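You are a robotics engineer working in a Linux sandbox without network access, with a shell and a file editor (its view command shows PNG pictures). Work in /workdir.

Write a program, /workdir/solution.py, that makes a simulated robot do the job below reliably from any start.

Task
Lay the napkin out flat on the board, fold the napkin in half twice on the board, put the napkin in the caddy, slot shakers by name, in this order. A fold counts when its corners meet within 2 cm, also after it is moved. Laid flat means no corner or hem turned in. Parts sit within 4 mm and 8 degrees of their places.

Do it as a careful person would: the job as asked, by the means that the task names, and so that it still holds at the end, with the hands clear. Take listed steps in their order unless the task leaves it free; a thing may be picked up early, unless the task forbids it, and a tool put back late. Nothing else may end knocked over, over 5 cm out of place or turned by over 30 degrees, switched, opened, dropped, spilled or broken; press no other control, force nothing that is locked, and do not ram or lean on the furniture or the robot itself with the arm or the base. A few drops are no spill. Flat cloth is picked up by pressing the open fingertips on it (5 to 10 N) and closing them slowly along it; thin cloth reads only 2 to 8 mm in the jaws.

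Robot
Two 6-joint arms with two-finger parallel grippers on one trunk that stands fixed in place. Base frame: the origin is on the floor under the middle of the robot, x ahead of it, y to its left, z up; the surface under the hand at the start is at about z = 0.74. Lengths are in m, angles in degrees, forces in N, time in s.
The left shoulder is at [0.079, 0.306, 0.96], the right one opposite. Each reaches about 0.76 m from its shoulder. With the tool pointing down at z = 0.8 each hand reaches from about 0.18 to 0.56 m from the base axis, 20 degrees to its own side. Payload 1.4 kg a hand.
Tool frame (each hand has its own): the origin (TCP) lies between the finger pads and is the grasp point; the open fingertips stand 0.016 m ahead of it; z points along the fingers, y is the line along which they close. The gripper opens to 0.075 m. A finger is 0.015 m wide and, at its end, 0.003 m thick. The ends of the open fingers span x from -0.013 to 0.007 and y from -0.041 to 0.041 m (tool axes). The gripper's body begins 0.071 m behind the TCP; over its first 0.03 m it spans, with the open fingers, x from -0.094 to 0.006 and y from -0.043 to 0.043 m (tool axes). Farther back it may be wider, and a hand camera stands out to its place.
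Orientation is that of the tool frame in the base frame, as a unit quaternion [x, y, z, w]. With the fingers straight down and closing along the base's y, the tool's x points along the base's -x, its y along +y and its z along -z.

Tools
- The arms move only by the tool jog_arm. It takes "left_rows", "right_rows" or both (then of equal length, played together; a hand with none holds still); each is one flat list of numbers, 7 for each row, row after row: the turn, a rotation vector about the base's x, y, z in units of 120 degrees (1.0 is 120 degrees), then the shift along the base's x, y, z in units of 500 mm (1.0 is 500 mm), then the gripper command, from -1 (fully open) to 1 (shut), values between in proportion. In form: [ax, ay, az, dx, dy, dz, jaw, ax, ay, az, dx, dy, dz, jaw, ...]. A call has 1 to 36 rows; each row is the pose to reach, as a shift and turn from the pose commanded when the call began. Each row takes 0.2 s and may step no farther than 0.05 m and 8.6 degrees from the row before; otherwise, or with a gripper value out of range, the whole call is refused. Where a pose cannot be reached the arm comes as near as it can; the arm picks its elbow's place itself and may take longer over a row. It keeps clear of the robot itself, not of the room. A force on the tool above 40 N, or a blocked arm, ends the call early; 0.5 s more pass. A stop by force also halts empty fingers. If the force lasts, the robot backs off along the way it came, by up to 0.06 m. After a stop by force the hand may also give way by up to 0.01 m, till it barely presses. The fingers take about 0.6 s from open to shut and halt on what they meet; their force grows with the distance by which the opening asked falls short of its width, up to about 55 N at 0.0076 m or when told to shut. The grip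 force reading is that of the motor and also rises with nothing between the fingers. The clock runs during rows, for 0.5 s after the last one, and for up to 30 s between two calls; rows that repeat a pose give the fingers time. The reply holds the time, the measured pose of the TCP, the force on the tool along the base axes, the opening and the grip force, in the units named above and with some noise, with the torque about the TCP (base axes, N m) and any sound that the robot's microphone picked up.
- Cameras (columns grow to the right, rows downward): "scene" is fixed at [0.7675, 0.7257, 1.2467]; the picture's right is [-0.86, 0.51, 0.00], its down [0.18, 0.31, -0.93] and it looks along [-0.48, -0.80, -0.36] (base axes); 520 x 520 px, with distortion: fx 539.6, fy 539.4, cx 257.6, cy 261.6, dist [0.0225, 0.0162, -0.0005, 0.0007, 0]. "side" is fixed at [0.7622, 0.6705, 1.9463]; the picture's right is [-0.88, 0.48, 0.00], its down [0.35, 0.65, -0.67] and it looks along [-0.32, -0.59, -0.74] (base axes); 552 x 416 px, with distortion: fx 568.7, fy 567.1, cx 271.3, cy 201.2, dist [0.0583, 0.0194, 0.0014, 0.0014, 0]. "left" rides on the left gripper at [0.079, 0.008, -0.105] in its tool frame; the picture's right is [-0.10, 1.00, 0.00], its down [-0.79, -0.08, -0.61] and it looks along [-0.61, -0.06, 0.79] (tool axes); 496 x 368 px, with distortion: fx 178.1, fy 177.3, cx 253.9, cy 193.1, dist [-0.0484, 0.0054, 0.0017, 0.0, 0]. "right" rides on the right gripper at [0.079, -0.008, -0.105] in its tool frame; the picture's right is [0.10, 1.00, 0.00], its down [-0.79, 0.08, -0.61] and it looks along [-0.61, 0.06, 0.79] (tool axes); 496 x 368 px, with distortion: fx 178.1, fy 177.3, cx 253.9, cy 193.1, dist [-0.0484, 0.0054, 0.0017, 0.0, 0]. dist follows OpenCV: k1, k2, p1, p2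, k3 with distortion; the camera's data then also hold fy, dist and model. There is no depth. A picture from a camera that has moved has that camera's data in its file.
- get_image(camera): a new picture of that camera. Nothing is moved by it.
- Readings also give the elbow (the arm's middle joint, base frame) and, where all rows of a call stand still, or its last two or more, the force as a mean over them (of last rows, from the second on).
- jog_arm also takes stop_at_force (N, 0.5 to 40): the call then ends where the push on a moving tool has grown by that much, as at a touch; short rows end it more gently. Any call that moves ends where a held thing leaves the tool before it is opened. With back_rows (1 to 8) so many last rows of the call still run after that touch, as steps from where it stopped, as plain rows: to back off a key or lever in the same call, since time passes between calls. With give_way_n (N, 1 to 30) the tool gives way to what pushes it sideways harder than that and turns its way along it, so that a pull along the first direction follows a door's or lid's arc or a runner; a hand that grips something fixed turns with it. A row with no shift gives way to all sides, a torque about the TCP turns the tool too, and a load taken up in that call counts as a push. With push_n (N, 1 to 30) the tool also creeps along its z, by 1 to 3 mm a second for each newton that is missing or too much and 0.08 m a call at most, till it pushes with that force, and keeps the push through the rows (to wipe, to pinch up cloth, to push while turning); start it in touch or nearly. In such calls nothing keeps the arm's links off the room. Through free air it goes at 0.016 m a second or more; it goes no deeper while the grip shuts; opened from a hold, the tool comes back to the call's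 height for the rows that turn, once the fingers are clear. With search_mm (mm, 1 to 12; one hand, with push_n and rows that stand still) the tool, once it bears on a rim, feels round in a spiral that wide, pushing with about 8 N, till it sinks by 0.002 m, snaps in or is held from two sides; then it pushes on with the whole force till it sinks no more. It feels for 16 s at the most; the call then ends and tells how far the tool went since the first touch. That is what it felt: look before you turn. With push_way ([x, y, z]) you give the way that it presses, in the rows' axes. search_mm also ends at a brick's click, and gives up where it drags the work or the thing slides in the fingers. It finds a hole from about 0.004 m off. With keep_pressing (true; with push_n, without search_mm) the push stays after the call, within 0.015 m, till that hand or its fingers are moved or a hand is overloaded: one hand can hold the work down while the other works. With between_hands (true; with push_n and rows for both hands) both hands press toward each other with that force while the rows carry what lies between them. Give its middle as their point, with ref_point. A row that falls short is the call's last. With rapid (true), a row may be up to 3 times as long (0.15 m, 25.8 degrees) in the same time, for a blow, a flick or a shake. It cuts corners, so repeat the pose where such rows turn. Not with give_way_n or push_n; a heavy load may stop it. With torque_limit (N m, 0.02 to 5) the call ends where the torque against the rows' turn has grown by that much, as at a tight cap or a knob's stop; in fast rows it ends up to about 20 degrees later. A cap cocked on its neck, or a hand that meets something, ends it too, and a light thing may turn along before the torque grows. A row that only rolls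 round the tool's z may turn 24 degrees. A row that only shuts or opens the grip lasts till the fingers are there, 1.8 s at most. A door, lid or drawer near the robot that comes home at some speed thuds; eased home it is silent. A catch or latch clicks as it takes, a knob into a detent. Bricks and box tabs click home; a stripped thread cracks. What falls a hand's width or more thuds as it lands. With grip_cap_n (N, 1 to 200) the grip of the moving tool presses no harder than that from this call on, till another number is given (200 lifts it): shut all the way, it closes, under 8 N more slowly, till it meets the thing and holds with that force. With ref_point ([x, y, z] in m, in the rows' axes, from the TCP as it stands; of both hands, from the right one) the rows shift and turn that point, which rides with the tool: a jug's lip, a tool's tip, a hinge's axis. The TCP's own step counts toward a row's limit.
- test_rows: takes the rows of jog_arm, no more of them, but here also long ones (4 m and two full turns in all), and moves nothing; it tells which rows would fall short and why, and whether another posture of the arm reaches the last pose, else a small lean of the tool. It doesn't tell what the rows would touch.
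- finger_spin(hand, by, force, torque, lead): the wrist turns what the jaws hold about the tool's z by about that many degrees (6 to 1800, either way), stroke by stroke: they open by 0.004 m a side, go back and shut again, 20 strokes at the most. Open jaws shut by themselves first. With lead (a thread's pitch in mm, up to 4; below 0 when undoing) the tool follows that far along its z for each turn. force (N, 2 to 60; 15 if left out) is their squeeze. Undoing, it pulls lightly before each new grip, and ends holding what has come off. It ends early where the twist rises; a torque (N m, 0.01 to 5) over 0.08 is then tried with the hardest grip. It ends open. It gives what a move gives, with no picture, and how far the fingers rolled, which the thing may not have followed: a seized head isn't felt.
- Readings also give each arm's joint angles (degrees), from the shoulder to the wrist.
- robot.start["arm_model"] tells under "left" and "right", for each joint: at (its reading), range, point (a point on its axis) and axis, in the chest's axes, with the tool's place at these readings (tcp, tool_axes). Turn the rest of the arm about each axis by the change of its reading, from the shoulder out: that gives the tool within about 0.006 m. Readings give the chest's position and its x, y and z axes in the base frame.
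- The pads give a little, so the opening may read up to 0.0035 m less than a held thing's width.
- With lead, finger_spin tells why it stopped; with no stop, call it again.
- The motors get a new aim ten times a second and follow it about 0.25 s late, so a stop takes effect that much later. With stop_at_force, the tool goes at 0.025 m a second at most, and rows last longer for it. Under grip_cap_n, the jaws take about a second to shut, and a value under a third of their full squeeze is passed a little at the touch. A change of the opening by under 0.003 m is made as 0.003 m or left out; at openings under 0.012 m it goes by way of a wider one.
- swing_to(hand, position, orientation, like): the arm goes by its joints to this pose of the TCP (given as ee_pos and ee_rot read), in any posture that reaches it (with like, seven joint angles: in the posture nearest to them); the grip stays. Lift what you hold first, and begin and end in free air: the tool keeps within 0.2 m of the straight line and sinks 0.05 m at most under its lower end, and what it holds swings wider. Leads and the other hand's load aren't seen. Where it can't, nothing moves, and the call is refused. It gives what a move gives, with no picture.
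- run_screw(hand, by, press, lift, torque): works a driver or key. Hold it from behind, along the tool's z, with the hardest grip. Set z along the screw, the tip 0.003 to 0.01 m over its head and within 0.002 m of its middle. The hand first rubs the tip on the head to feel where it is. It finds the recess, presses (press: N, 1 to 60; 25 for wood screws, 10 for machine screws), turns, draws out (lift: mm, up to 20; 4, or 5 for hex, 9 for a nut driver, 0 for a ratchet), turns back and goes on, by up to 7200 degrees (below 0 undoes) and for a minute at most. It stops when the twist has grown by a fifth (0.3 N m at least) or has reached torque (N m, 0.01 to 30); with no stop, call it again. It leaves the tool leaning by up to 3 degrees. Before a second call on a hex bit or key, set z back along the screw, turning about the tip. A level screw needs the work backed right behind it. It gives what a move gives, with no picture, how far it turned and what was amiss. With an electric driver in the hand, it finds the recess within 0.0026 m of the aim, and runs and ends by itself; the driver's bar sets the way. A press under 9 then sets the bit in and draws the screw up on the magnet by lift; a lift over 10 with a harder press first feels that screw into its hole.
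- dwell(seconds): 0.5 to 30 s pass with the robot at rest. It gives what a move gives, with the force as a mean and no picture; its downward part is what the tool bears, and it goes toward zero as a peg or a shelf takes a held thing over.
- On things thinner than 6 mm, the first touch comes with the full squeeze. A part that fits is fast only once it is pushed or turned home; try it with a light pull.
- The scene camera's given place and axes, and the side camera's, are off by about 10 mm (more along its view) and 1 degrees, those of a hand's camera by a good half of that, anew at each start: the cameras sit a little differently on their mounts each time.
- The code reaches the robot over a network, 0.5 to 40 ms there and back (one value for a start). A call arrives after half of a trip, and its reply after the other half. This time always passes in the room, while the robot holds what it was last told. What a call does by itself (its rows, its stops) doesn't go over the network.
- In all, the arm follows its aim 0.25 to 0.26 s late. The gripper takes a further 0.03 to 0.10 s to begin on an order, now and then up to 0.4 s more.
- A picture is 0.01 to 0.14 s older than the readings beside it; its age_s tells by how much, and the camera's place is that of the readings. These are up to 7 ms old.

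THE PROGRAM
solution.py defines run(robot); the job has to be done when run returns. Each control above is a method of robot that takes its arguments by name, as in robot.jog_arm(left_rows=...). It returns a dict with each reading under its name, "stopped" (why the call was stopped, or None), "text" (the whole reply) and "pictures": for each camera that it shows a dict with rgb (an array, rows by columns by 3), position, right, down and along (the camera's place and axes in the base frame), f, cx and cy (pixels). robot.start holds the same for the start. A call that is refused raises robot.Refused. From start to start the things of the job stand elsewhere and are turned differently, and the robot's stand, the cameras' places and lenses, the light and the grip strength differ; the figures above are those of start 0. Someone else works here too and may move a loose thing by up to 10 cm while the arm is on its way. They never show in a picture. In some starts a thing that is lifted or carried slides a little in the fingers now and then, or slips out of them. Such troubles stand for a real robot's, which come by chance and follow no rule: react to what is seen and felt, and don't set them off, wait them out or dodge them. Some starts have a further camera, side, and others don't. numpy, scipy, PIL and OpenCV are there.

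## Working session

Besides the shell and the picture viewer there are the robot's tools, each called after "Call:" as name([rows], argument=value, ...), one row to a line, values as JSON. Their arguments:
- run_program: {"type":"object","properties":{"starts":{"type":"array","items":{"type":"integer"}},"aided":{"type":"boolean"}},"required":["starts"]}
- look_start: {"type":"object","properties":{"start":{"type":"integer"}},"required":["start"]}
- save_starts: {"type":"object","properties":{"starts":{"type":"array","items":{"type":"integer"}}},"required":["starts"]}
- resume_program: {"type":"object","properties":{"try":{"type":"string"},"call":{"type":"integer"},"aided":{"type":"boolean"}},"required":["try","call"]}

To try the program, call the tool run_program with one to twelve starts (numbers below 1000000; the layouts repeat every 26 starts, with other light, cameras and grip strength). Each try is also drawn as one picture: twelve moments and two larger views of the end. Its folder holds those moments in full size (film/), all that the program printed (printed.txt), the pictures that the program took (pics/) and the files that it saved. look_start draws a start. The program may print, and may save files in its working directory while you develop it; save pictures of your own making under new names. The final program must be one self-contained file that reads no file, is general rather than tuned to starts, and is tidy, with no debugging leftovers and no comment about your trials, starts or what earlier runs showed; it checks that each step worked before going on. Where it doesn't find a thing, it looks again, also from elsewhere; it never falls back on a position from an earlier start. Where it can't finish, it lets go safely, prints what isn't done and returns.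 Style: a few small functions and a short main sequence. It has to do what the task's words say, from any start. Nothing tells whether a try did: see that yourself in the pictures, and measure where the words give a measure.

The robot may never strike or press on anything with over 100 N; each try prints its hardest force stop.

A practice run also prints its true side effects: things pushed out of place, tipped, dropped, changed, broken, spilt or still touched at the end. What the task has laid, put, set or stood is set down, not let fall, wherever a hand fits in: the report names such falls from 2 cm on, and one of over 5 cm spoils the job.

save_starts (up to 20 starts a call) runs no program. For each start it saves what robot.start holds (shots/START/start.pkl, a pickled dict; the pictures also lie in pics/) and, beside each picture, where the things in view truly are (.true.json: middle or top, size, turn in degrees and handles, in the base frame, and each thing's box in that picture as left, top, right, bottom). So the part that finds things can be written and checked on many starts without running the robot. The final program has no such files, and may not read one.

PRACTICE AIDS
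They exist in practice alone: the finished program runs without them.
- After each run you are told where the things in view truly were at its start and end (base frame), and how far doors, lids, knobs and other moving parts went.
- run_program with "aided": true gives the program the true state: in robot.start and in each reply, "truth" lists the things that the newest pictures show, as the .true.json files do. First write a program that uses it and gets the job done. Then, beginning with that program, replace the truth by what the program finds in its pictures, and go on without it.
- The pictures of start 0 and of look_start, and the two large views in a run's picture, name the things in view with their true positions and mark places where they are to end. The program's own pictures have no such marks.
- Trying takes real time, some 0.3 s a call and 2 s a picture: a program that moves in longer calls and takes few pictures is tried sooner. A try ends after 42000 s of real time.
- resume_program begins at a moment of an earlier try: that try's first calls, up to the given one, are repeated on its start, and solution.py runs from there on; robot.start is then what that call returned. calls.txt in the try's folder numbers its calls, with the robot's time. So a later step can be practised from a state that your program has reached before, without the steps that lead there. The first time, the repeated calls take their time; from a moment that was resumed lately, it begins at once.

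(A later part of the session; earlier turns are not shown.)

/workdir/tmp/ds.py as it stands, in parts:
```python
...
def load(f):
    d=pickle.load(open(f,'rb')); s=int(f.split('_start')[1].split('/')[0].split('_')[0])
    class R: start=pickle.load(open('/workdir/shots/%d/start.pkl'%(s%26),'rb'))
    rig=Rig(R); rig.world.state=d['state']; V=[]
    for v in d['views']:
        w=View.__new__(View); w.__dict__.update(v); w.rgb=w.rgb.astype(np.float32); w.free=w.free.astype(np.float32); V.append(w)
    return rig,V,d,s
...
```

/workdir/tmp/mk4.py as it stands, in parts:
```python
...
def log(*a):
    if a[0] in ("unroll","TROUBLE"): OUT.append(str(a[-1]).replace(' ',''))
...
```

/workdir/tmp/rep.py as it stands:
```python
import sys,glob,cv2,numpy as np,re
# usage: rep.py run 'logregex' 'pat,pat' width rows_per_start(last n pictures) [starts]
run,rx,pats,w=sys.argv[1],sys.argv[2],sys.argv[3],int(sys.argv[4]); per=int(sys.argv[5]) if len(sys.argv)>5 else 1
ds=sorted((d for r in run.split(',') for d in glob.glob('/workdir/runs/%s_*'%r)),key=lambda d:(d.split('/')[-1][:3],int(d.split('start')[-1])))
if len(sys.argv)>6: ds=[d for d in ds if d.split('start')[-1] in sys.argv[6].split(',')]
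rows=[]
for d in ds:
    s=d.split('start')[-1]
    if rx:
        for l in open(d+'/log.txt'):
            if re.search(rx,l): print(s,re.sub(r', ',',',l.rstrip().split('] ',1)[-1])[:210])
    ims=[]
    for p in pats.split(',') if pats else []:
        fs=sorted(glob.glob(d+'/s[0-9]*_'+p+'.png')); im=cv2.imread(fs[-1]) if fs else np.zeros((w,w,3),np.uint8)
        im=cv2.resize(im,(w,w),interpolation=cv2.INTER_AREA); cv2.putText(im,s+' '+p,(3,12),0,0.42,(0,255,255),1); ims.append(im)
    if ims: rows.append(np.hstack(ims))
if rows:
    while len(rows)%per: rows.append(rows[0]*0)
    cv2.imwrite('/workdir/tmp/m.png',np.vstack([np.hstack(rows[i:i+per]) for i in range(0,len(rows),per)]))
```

View /workdir/tmp/m.png

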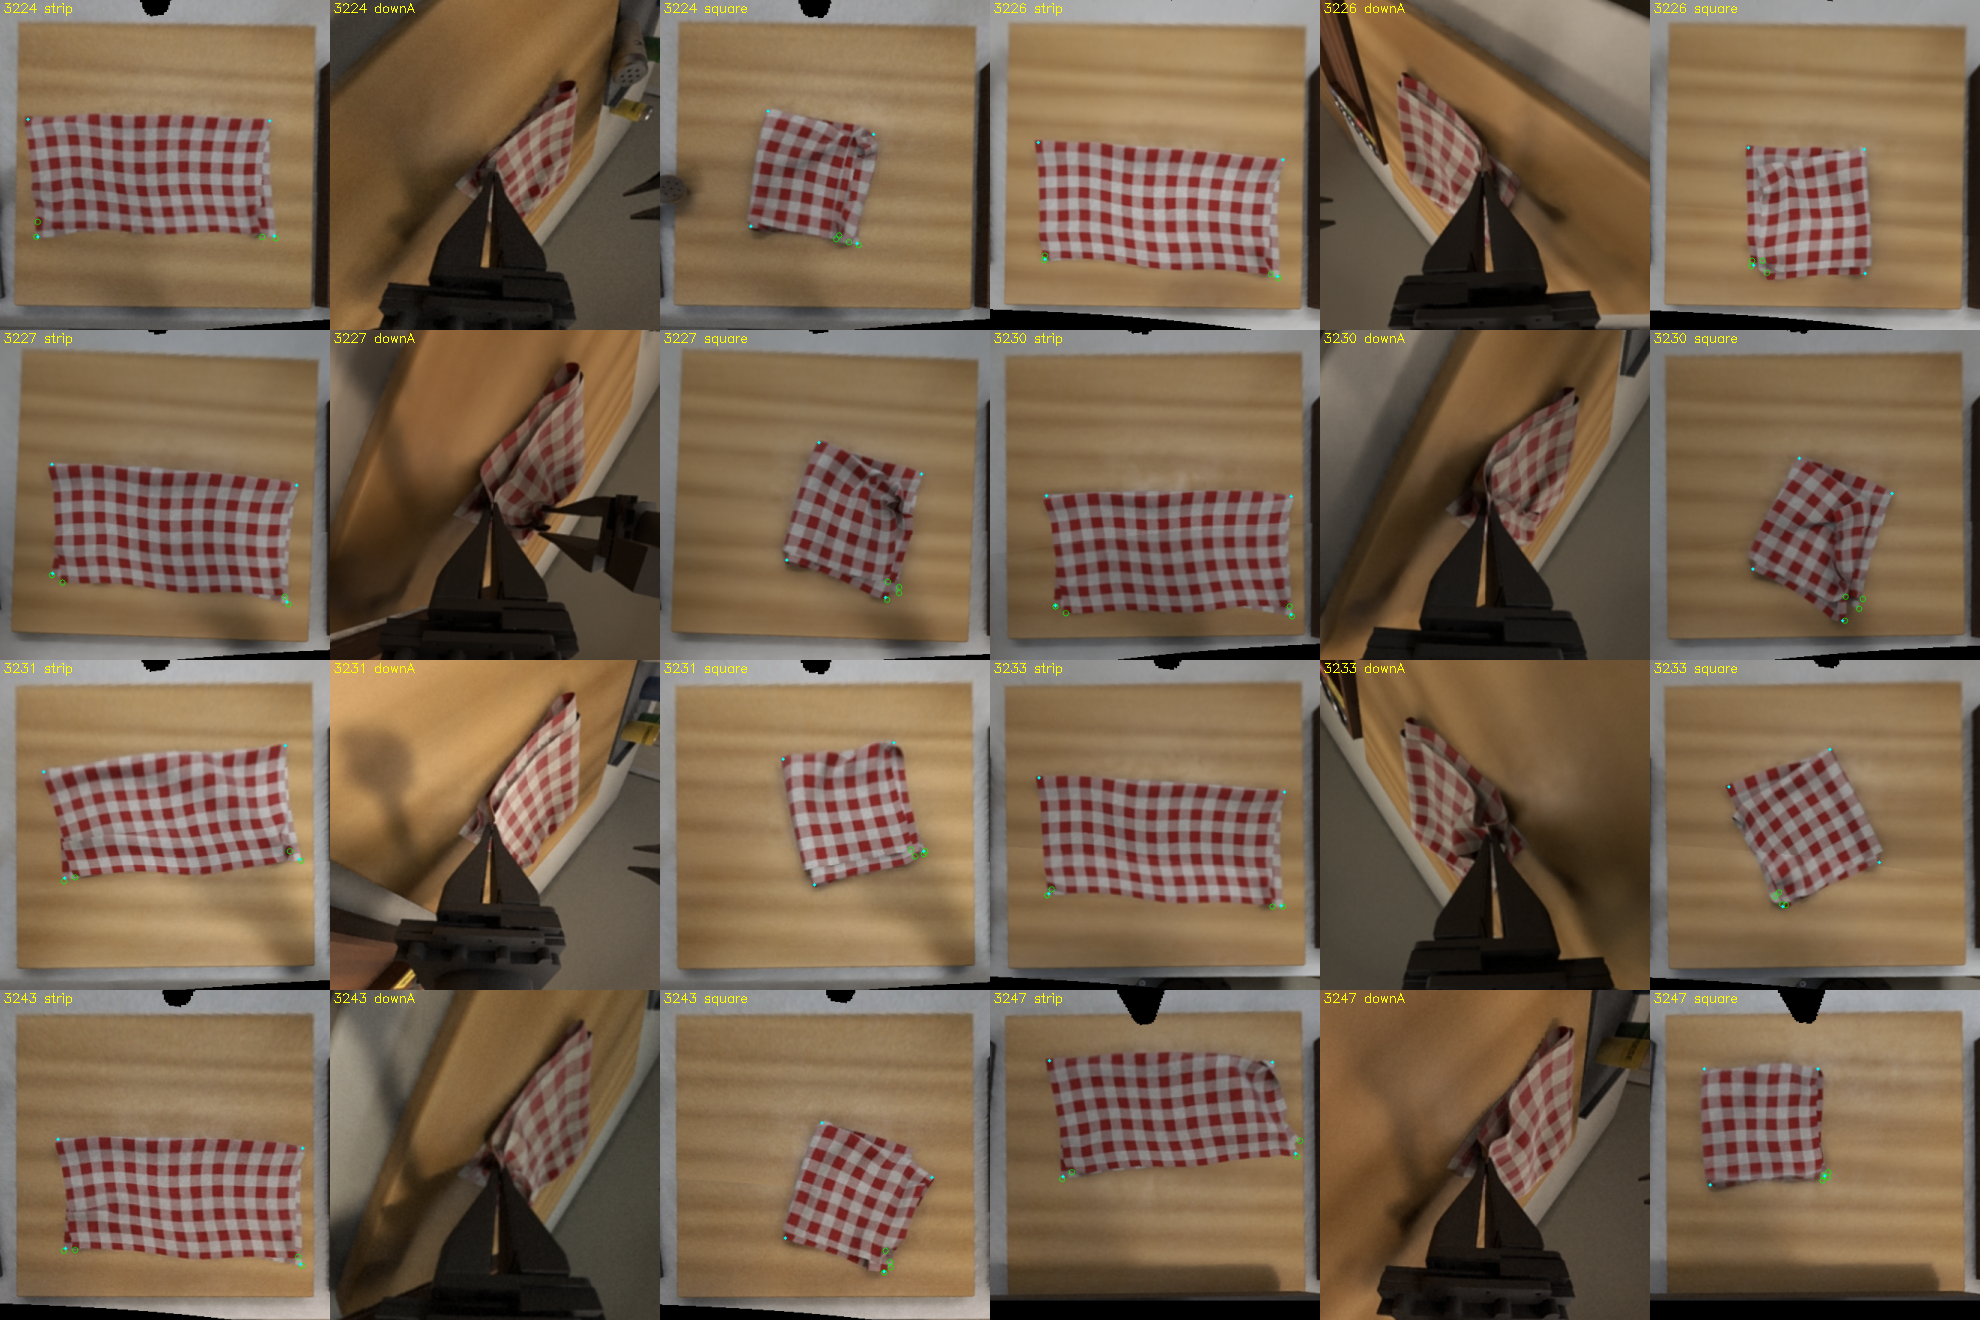

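```bash
cd /workdir; cat exp/r5.py; grep -n "def release" -A14 exp/*.py | head -60; grep -n "press" exp/f[1-7].py exp/g[1-5].py exp/h1.py exp/p[3-9].py exp/p1[0-6].py exp/q*.py | grep -i "down\|lay\|V\b\|V\.\|V\[" | cut -c1-220 | head -30
```

```text
def clock(): log("clock", time.strftime("%H:%M:%S"), round(time.process_time()))
def pat(rig, n, heading, z):
    p = at_height(n.farthest(direction(heading)) - 0.024 * direction(heading), z); stroke(rig, p, p + 0.003 * direction(heading))
def experiment(robot):
    CAP[0] = 750; WALL[0] = time.time() + 75 * 60; clock()
    rig = Rig(robot); survey(rig); RIG[:] = [rig]
    side = 1 if board_top(rig)[1, 3] > 0.055 else -1; log("side", side)
    n = fold_once(rig, side); clock()
    try: n = fold_again(rig, n, side)
    finally: clock()
    if spread(truth("napkin", "own_corners")) > 70: return
    if START % 2: pat(rig, n, n.yaw - 45 * side + 180, BOARD_Z); result(rig, "patted"); TAG[0] = "patted"; n = see_napkin(rig)
    TAG[0] = "carry"; put_in_caddy(rig, n, side)
    if START % 2 == 0:
        n = see_napkin_at_caddy(rig); pat(rig, n, 90 + wrap(n.yaw + 45 - 90, 90), BOARD_Z - 0.008); result(rig, "patted2")
    log("in caddy", mm(apply(np.linalg.inv(compartment(rig)), truth_now(rig)))); clock()
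exp/common.py:83:def release(rig, outs, bite=0.04):
exp/common.py-84-    rig.jog({h: [(np.r_[out * o / 2, 0, 0, 0], o) for o in (0.014, bite * 0.6, bite, bite)] for h, out in outs.items()})
exp/common.py-85-    snap("open", ())
exp/common.py-86-    rig.go({h: shifted(rig.tool(h), 0.08 * UP) for h in outs}, 0.1)
exp/common.py-87-X, Y = np.eye(3)[:2]
exp/f5.py:4:    rig.grip({hand: 0.0}, rows=8, **pressing(down)); t0 = rig.tip(hand)
exp/g2.py:14:    if v["how"] == "press":
```

```bash
cd /workdir; sed -n 95,112p parts_old120/62_folds.py; sed -n 225,275p parts_old120/62_folds.py; cat parts/10_geometry.py | sed -n 1,60p
```

```text
    left, right = napkin.corners[1:3]
    hem = hem_frame(left, right)
    # The weave gives differently at the two corners: the left is pushed in along its diagonal, the right pleated.
    pinches = {"left": hem_pinch(left, hem[:3, :3] @ direction(135), depth, 45, 0),
               "right": pleat(right, hem[:3, :3] @ direction(45), 45, 0.012, 0.045)}
    try:
        if not pick_up(rig, pinches) or min(map(rig.gap, HANDS)) < least_gap:
            return False
        grips = grips_at(rig, hem, {"left": [0.66 * depth, 0.161 - 0.7 * depth, 0], "right": [0.0045, -0.148, 0]})
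        move_hem(rig, [(hem @ pose([0.04, 0, 0.17]), grips)], 0.1)
        hem = drape(rig, grips)
        grips = eased_grips(rig, grips, side)
        move_hem(rig, [(hem @ pose(step), grips) for step in LOWERING[0]], 0.06, LEFT)
        hem = lower_hem(rig)
        move_hem(rig, [(hem @ pose(step), grips) for step in LOWERING[1]], 0.06)
        rig.settle({hand: hem @ pose(LOWERING[1, 1]) @ T for hand, T in grips.items()}, 0.002, tries=1); probe("placed")
    except Unfinished as trouble:
        log("TROUBLE", trouble); probe("lost")
        return pose(corner, end[:3, :3]) if np.linalg.norm(corner - end[:3, 3]) < 0.04 else end

    def lay_over(self):
        """Carries the held end over to the other one; returns the frame of that."""
        end, far_tip = self.lower_end(), FLIP_SPAN * AHEAD
        steps = ((0.1, FLIP_HEIGHT, 0.7), (0.07, 0.097, 1), (0.04, 0.065, 1))
        self.move([(self.aim(end, short, height), 1, turned) for short, height, turned in steps], far_tip, 0.1, end[:3, 0]); probe("mid")
        end = self.seen_again(end)
        self.move([(self.aim(end, *step), 1, 1) for step in ((0.015, 0.04), (0, 0.022))], far_tip, 0.07, end[:3, 0]); probe("low")
        return end

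    def free_closed_corner(self):
        """The far hand brushes its corner out and leaves."""
        rig, hand = self.rig, self.far
        rig.grip({hand: 0.03}, rows=4)
        height = BOARD_Z + 0.015 * (1 + abs(rig.tool(hand)[2, 1]))
        rig.go({hand: shifted(rig.tool(hand), self.step(0.01, 0.02, height - rig.tip(hand)[2]))}, 0.08)
        for ahead in (0, 0.03):
            if not rig.go({hand: [shifted(rig.tool(hand), self.step(*step)) for step in ((ahead, 0, 0.045), (ahead + 0.02, -0.13, 0.11))]}):
                break

    def set_open_corner(self, end):
        """The near hand lays its corner on the one below, opens leaning and draws back along its fingers."""
        rig, hand = self.rig, self.near; probe("freeE")
        down = rig.eased(hand, self.aim(self.seen_again(end), 0, 0.018) @ self.near_grip(1, 45, 45))
        rig.go({hand: down}, 0.05)
        rig.settle({hand: down}, tries=2); probe("downA"); snap2("downA", hand); relook(rig, hand)
        rig.grip({hand: 0.03}, rows=4); probe("opened")
        rig.go({hand: shifted(down, -0.05 * down[:3, 2])}, 0.08)


def second_fold(rig, strip, side, depth):
    """Folds the doubled napkin over; returns whether it stayed in the hands."""
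    flip = Flip(rig, strip, side)
    if not all_on_board(rig, flip.corners, 0.015):
        step = max((onto_board(rig, corner, 0.032) - corner for corner in flip.corners), key=np.linalg.norm)
        start = strip.middle + unit(step) * [0.045, 0.09, 0]
        stroke(rig, start, start + step); log("slid", mm(step))
        return False
    try:
        if not flip.take_open_corner(depth) or not flip.take_closed_corner():
            return False
        probe("heldE")
        flip.lift(); probe("top2"); snap2("top2", flip.near)
        end = flip.lay_over()
        flip.free_closed_corner()
        flip.set_open_corner(end)
    except Unfinished as trouble:
        log("TROUBLE", trouble); probe("lost")
        return False
    finally:
"""Lay a napkin flat, fold it twice, put it in the caddy and slot the shakers by name."""
from collections import namedtuple

import cv2
import numpy as np
from scipy import ndimage
from scipy.optimize import linear_sum_assignment
from scipy.spatial.transform import Rotation

HANDS = ("left", "right")
AHEAD, LEFT, UP = np.eye(3)
TABLE_Z = 0.74
BOARD_SIZE = np.array([0.38, 0.40, 0.022])
CADDY_SIZE = np.array([0.33, 0.26, 0.03])
COMPARTMENT_SIZE = np.array([0.246, 0.243])
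COMPARTMENT_MIDDLE = np.array([-0.036, 0.0, 0.006])
NAPKIN_SIDE = 0.318
CORNER_SIGNS = np.array([[1, 1, 0], [-1, 1, 0], [-1, -1, 0], [1, -1, 0]])      # anticlockwise from the far left
BOARD_Z = TABLE_Z + BOARD_SIZE[2]
CLEAR_Z = 0.88                                     # fingertips at this height pass over everything
PLATFORM_EDGE = np.array([0.165, 0.0, 0.875])      # the upper front edge of the robot's own platform
FULL_OPENING = 0.075
TIP = np.array([0.0, 0.0, 0.016])                  # between the fingertips, in tool axes
FINGER_POINT = np.array([0.004, 0.039, 0.016])     # the point of an open finger that its camera sees
CAMERA_PLACE = np.array([0.079, 0.0, -0.105])


class Unfinished(Exception):
    """A step could not be done."""


# ---------------------------------------------------------------- geometry

def unit(v):
    v = np.asarray(v, float)
    return v / (np.linalg.norm(v, axis=-1, keepdims=True) + 1e-12)


def at_height(xy, z):
    return np.array([xy[0], xy[1], z])


def turn(rotvec):
    return cv2.Rodrigues(np.asarray(rotvec, float))[0]


def rotvec_of(R):
    return Rotation.from_matrix(R).as_rotvec()


def direction(degrees):
    return np.array([np.cos(np.radians(degrees)), np.sin(np.radians(degrees)), 0.0])


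def heading_of(v):
    return np.degrees(np.arctan2(v[1], v[0]))


def wrap(degrees, period=360):
    return (degrees + period / 2) % period - period / 2
```

```bash
cd /workdir; cat > tmp/gar.py <<'E'
import sys,pickle,glob,numpy as np
for d in sorted(d for r in sys.argv[1].split(',') for d in glob.glob('runs/%s_start*'%r)):
    try: calls=pickle.load(open(d+'/calls.pkl','rb'))
    except Exception: continue
    last={}
    for i,(n,kw,r) in enumerate(calls):
        for t in r.get('truth') or []:
            if t['name'].endswith('shaker') or t['name']=='caddy' and 'centre' in t:
                c=np.array(t['centre']); k=t['name']
                if k in last and np.linalg.norm(c-last[k][0])>0.003 and i<int(sys.argv[2]): print(d[5:],k,'calls',last[k][1]+1,i+1,'t',r.get('t'),((c-last[k][0])*1000).round(),c)
                last[k]=(c,i)
E
python3 tmp/gar.py 121 999; grep -n "unroll\|pick" runs/121_start3251/log.txt runs/121_start3261/log.txt runs/121_start3253/log.txt | cut -c1-160
```

```text
121_start3251 garlic shaker calls 190 191 t 282.3 [ 15. -22.  -2.] [0.404 0.219 0.786]
121_start3251 garlic shaker calls 191 192 t 283.2 [  3. -17. -13.] [0.407 0.202 0.773]
121_start3253 garlic shaker calls 123 124 t 185.3 [-1.  5.  0.] [0.329 0.202 0.788]
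121_start3261 garlic shaker calls 134 135 t 198.8 [ 23. -14.   0.] [0.441 0.141 0.788]
runs/121_start3251/log.txt:14:[70 106s] unroll 1 0 [13, 28, 3, 6] [365, 179, 762]
runs/121_start3251/log.txt:15:[84 128s] @unroll z[  2   1   1 -17] open 0.84 err [ 2  2 12  1] A0.81 [306 213 306 313] b[ 0 -2  9  4]
runs/121_start3251/log.txt:25:[134 203s] unroll 1 0 [4, 18, 7, 0] [374, 179, 762]
runs/121_start3251/log.txt:26:[150 226s] @unroll z[ 1  1  1 -3] open 0.84 err [ 3  5 10  1] A0.82 [309 204 313 317] b[ 3 -1  9  3]
runs/121_start3251/log.txt:34:[193 284s] pick False [('l', 't0', [-1, 1], 0.0), ('r', 't0', [-2, -2], 0.0022)]
runs/121_start3251/log.txt:45:    napkin, unrolled = see_napkin(rig), np.zeros(4)
runs/121_start3261/log.txt:14:[69 101s] unroll 1 0 [8, 25, 3, 6] [382, 94, 762]
runs/121_start3261/log.txt:15:[84 124s] @unroll z[  1   1   1 -13] open 0.84 err [ 6  2 24  3] A0.81 [306 230 282 311] b[ 2  0 -7  6]
runs/121_start3261/log.txt:24:[137 201s] pick False [('l', 't0', [-2, 4], 0.0013), ('r', 't0', [-2, 2], 0.0019)]
runs/121_start3261/log.txt:30:[170 244s] pick True [('l', 't0', [-2, 0], 0.0019), ('r', 't0', [-3, 1], 0.0016)]
runs/121_start3261/log.txt:54:[221 304s] pick True [('r', 't3', [-3, 5], 0.0021)]
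runs/121_start3261/log.txt:72:    if not pick_up(rig, self.pinches, 0.012):
runs/121_start3261/log.txt:74:  File "solution.py", line 1981, in pick_up
runs/121_start3261/log.txt:75:    ROCK[:] = []; ok = _pick_up(rig, pinches, *a, **k); log("rock", np.array(ROCK).T.tolist())
runs/121_start3261/log.txt:77:  File "solution.py", line 922, in pick_up
runs/121_start3253/log.txt:14:[69 107s] unroll 1 0 [26, 16, 2, 0] [351, 133, 762]
runs/121_start3253/log.txt:15:[83 129s] @unroll z[1 1 1 1] open 0.84 err [2 4 1 2] A0.81 [310 214 312 316] b[1 1 3 4]
runs/121_start3253/log.txt:23:[126 187s] pick False [('l', 't0', [-14, 12], 0.0), ('r', 't0', [-4, 3], 0.002)]
runs/121_start3253/log.txt:32:[174 252s] pick True [('l', 't0', [-3, 0], 0.0016), ('r', 't0', [-4, 1], 0.0023)]
runs/121_start3253/log.txt:52:[212 300s] pick True [('r', 't3', [-8, 1], 0.002)]
runs/121_start3253/log.txt:70:    if not pick_up(rig, self.pinches, 0.012):
runs/121_start3253/log.txt:72:  File "solution.py", line 1981, in pick_up
runs/121_start3253/log.txt:73:    ROCK[:] = []; ok = _pick_up(rig, pinches, *a, **k); log("rock", np.array(ROCK).T.tolist())
runs/121_start3253/log.txt:75:  File "solution.py", line 925, in pick_up
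```

```bash
cd /workdir; grep -H "TROUBLE\|Unfinished:\|UNFINISHED\|STOPPED" runs/11[3-9]_*/log.txt runs/120_*/log.txt | cut -c6-170; python3 tmp/rep.py 119,120 'pick False|slid|astray|no room|peek False' '' 100 1 | cut -c1-120
```

```text
115_start2483/log.txt:[236 310s] STOPPED stopped in row 5 (left hand): the force on the tool passed its limit at 40 N (the readings are from after the stop) (hand on
115_start3122/log.txt:[122 177s] STOPPED stopped in row 13 (right hand): the held thing left the tool; the commanded pose is now the measured one
118_start3199/log.txt:[254 359s] STOPPED stopped in row 2 (left hand): the arm was blocked (arm near the other arm); the commanded pose is now the measured one
118_start3199/log.txt:<run_path>.Unfinished: the napkin was lost while it was being folded
118_start3208/log.txt:[403 594s] STOPPED stopped in row 4 (right hand): the arm was blocked; the commanded pose is now the measured one
118_start3208/log.txt:[529 790s] STOPPED stopped in row 4 (right hand): the arm was blocked; the commanded pose is now the measured one
118_start3213/log.txt:<run_path>.Unfinished: the napkin is not folded twice
119_start3159/log.txt:[232 303s] STOPPED stopped in row 5 (left hand): the held thing left the tool; the commanded pose is now the measured one
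119_start3159/log.txt:<run_path>.Unfinished: the napkin was lost while it was being folded
119_start3160/log.txt:<run_path>.Unfinished: the napkin does not lie flat
119_start3173/log.txt:[54 84s] STOPPED stopped in row 4 (left hand): the held thing left the tool; the commanded pose is now the measured one
119_start3209/log.txt:<run_path>.Unfinished: the napkin does not lie flat
120_start3224/log.txt:<run_path>.Unfinished: the napkin is not in the caddy
120_start3227/log.txt:[153 209s] STOPPED stopped in row 2 (left hand): the arm was blocked (hand on the other arm); the commanded pose is now the measured one
120_start3228/log.txt:[269 356s] STOPPED stopped in row 2 (left hand): the force on the tool passed its limit at 40 N (the readings are from after the stop); the com
3149 pick False [('l','t0',[-13,6],0.0),('r','t0',[-2,-1],0.0018)]
3149 pick False [('l','t0',[-2,3],0.0),('r','t0',[-4,0],0.002)]
3149 pick False [('l','t0',[-5,2],0.0),('r','t0',[-1,2],0.0018)]
3149 astray -19
3149 no room at 32
3150 astray -6
3158 astray -2
3159 astray 24
3159 slid [0,-39,0]
3159 pick False [('l','t27',[11,-6],0.0)]
3173 astray [397,241,762]
3184 astray [354,128,762]
3184 astray [431,-84,762]
3184 astray [360,124,762]
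3203 astray -7
3203 slid [-1,25,0]
3206 astray -16
3219 astray -16
3219 peek False True -10 [[-1,-1,-3],[1,0,-1]] 0.0026
3221 astray 19
3224 astray 19
3225 pick False [('l','t0',[-4,1],0.0),('r','t0',[-5,0],0.0014)]
3225 astray 2
3226 astray 0
3227 astray 6
3228 astray 30
3228 astray 0
3228 pick False [('l','t24',[14,16],0.0398)]
3228 pick False [('l','t24',[9,-2],0.0)]
3228 pick False [('l','t24',[11,-1],0.0)]
3228 peek False True -1 [[-17,-4,10],[30,12,-12]] 0.0022
3228 pick False [('l','t24',[9,2],0.0)]
3228 pick False [('l','t21',[12,-3],0.0)]
3228 pick False [('l','t21',[10,-2],0.0)]
3228 pick False [('l','t24',[17,12],0.0)]
3228 pick False [('l','t24',[14,7],0.0)]
3230 astray -13
3231 astray -33
3231 astray -6
3233 astray 0
3235 astray -6
3243 astray -13
3247 astray -23
```

```bash
cd /workdir; ls runs/121_start3251/pics | tail -12; ls runs/121_start3251/film; python3 - <<'E'
import cv2,glob,numpy as np
fs=sorted(glob.glob('/workdir/runs/121_start3251/pics/*scene.png'))[-2:]+sorted(glob.glob('/workdir/runs/121_start3261/s*_pplaced.png'))+sorted(glob.glob('/workdir/runs/121_start3251/film/*'))[-3:-1]
print(fs)
ims=[cv2.resize(cv2.imread(f),(640,640)) for f in fs]
while len(ims)%3: ims.append(ims[0]*0)
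cv2.imwrite('/workdir/tmp/m.png',np.vstack([np.hstack(ims[i:i+3]) for i in range(0,len(ims),3)]))
E
```

```text
189_right.json
189_right.png
191_right.json
191_right.png
204_right.json
204_right.png
206_right.json
206_right.png
208_left.json
208_left.png
209_right.json
209_right.png
00_0s.png
01_20s.png
02_44s.png
03_62s.png
04_80s.png
05_100s.png
06_128s.png
07_153s.png
08_183s.png
09_219s.png
10_261s.png
11_290s.png
['/workdir/runs/121_start3251/pics/000_scene.png', '/workdir/runs/121_start3261/s179_pplaced.png', '/workdir/runs/121_start3251/film/09_219s.png', '/workdir/runs/121_start3251/film/10_261s.png']
```

View /workdir/tmp/m.png

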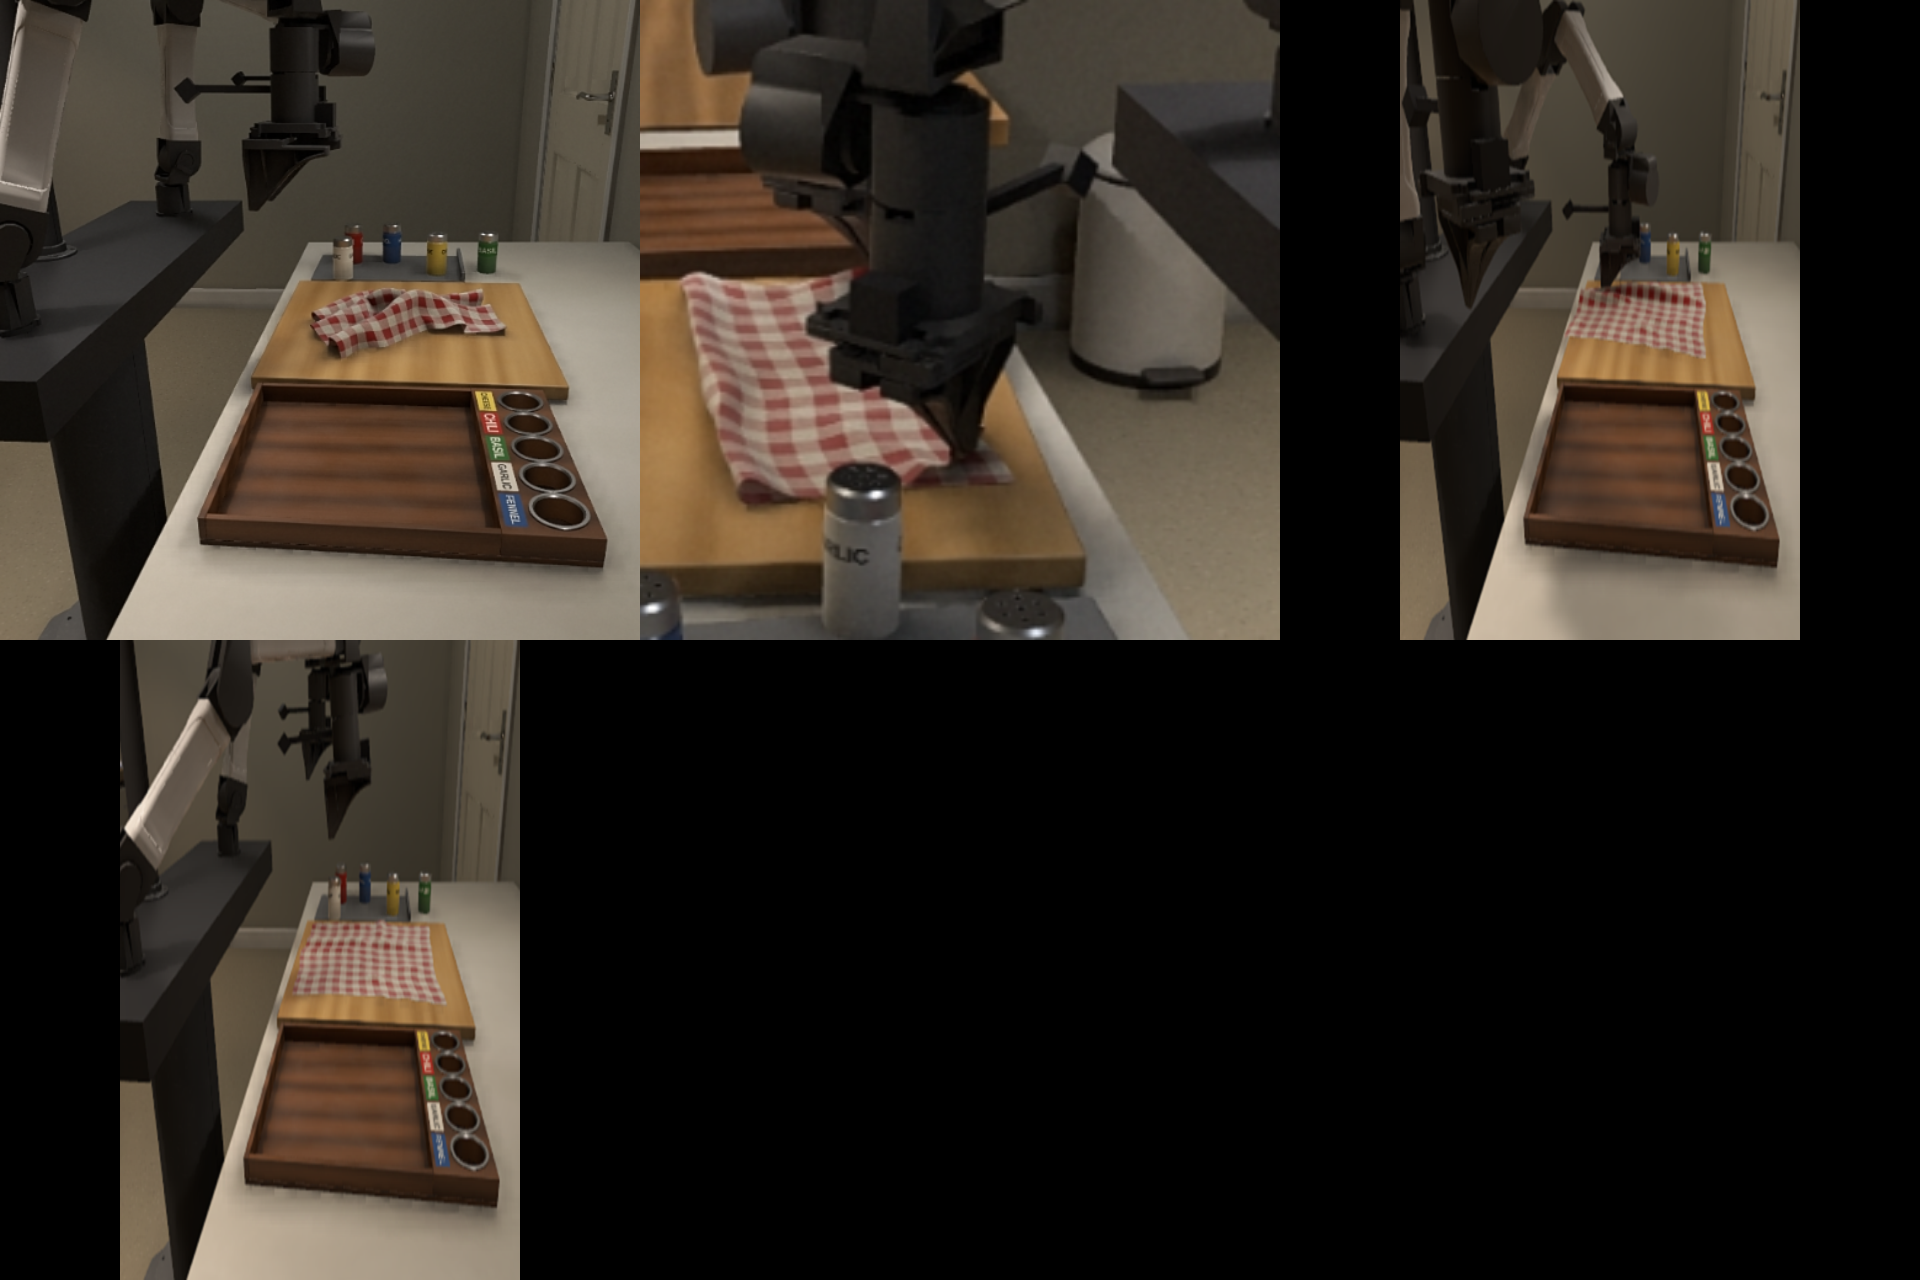

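```bash
cd /workdir; cat > tmp/tilts.py <<'E'
import glob,re,collections
S=collections.defaultdict(list)
for d in sorted(glob.glob('runs/11[0-9]_*')+glob.glob('runs/12*_*')):
    try: L=open(d+'/log.txt').read().split('\n')
    except Exception: continue
    for l in L:
        m=re.search(r'pick (True|False) (\[.*\])',l)
        if m:
            try: P=eval(m.group(2))
            except Exception: continue
            for p in P: S[len(P),p[0] if len(P)==2 else '', int(p[1][1:])//6*6].append(p[-1])
for k in sorted(S): print(k,len(S[k]),'fail',sum(not 0.0006<g<0.0075 for g in S[k]),'thin',sum(0.0006<g<0.00135 for g in S[k]))
E
python3 tmp/tilts.py; cat tmp/mk4.py | head -60
```

```text
(1, '', 0) 120 fail 2 thin 0
(1, '', 6) 30 fail 0 thin 0
(1, '', 12) 12 fail 0 thin 0
(1, '', 18) 17 fail 3 thin 0
(1, '', 24) 18 fail 7 thin 1
(1, '', 30) 3 fail 0 thin 0
(1, '', 36) 2 fail 0 thin 0
(1, '', 42) 4 fail 1 thin 0
(2, 'l', 0) 106 fail 16 thin 4
(2, 'l', 24) 17 fail 5 thin 0
(2, 'r', 0) 105 fail 0 thin 1
(2, 'r', 12) 1 fail 0 thin 0
(2, 'r', 24) 17 fail 4 thin 0
exec(open('/workdir/tmp/mock.py').read())
def peeked(*a): return True
def closed_truly(r): return 0
def mm(v): return (np.asarray(v) * 1000).round().astype(int).tolist()
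def result(*a): pass
HOLDS=(0.001,0.001)
def slipping(rig,hand,path): rig.go({hand:path},0.04); probe("slip")
_l=level
def level(rig,hands,rows=10):
    for h in hands: rig.robot.r[h+"_torque"]=np.zeros(3)
    _l(rig,hands,rows)
def log(*a):
    if a[0] in ("unroll","TROUBLE"): OUT.append(str(a[-1]).replace(' ',''))
TAG=[0]
def relook(*a): pass
for k in map(int,sys.argv[1].split(',')):
    rig = make(k); B = board_top(rig)[:3, 3]
    p = [max(B[0]-0.129,0.345),B[1]-0.005]; strip = rect(p[0], p[0] + 0.15, p[1] - 0.16, p[1] + 0.16)
    full=rect(max(B[0]-0.16,0.255),max(B[0]+0.16,0.573),B[1]-0.16,B[1]+0.16)
    for c,t in ((1,0),(1,1),(3,0),(3,1)): unroll_corner(rig,full,c,t); probe("un")
    napkin_on_board=lambda rig,views: strip
    assert first_fold(rig,full,0.027,0); probe("f1")
    def napkin_on_board(rig, views):
        if len(rig.busy)<2: return strip
        if not hasattr(rig,"yy"):
            rig.s=-1 if rig.tip("right")[0]<rig.tip("left")[0] else 1; t=rig.tip(HANDS[::rig.s][0]); rig.yy=t[1]+rig.s*0.175; rig.xx=t[0]-0.03
        return rect(rig.xx,rig.xx+0.15,min(rig.yy,rig.yy-rig.s*0.15),max(rig.yy,rig.yy-rig.s*0.15))
    try:
        side=1 if B[1]>0.055 else -1; assert second_fold(rig,strip,side,0.03); closed=-45*side; probe("end"); t=rig.robot.t
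        sq=rect(rig.xx,rig.xx+0.155,min(rig.yy,rig.yy-rig.s*0.16),max(rig.yy,rig.yy-rig.s*0.16))
        g=onto_board(rig, compartment(rig)[:3, 3] + 0.04 * AHEAD, 0.125); c=compartment(rig)[:3,3]
        see_napkin=lambda rig: rect(g[0]-0.078,g[0]+0.078,g[1]-0.078,g[1]+0.078)
        see_napkin_at_caddy=lambda rig: rect(c[0]-0.078,c[0]+0.078,c[1]-0.078,c[1]+0.078)
        put_in_caddy(rig,sq,side); probe("end")
    except Unfinished as e: OUT.append(str(e))
    print(k, B[:2], "%.0fs %.0fs" % (t,rig.robot.t-t), *OUT)
```

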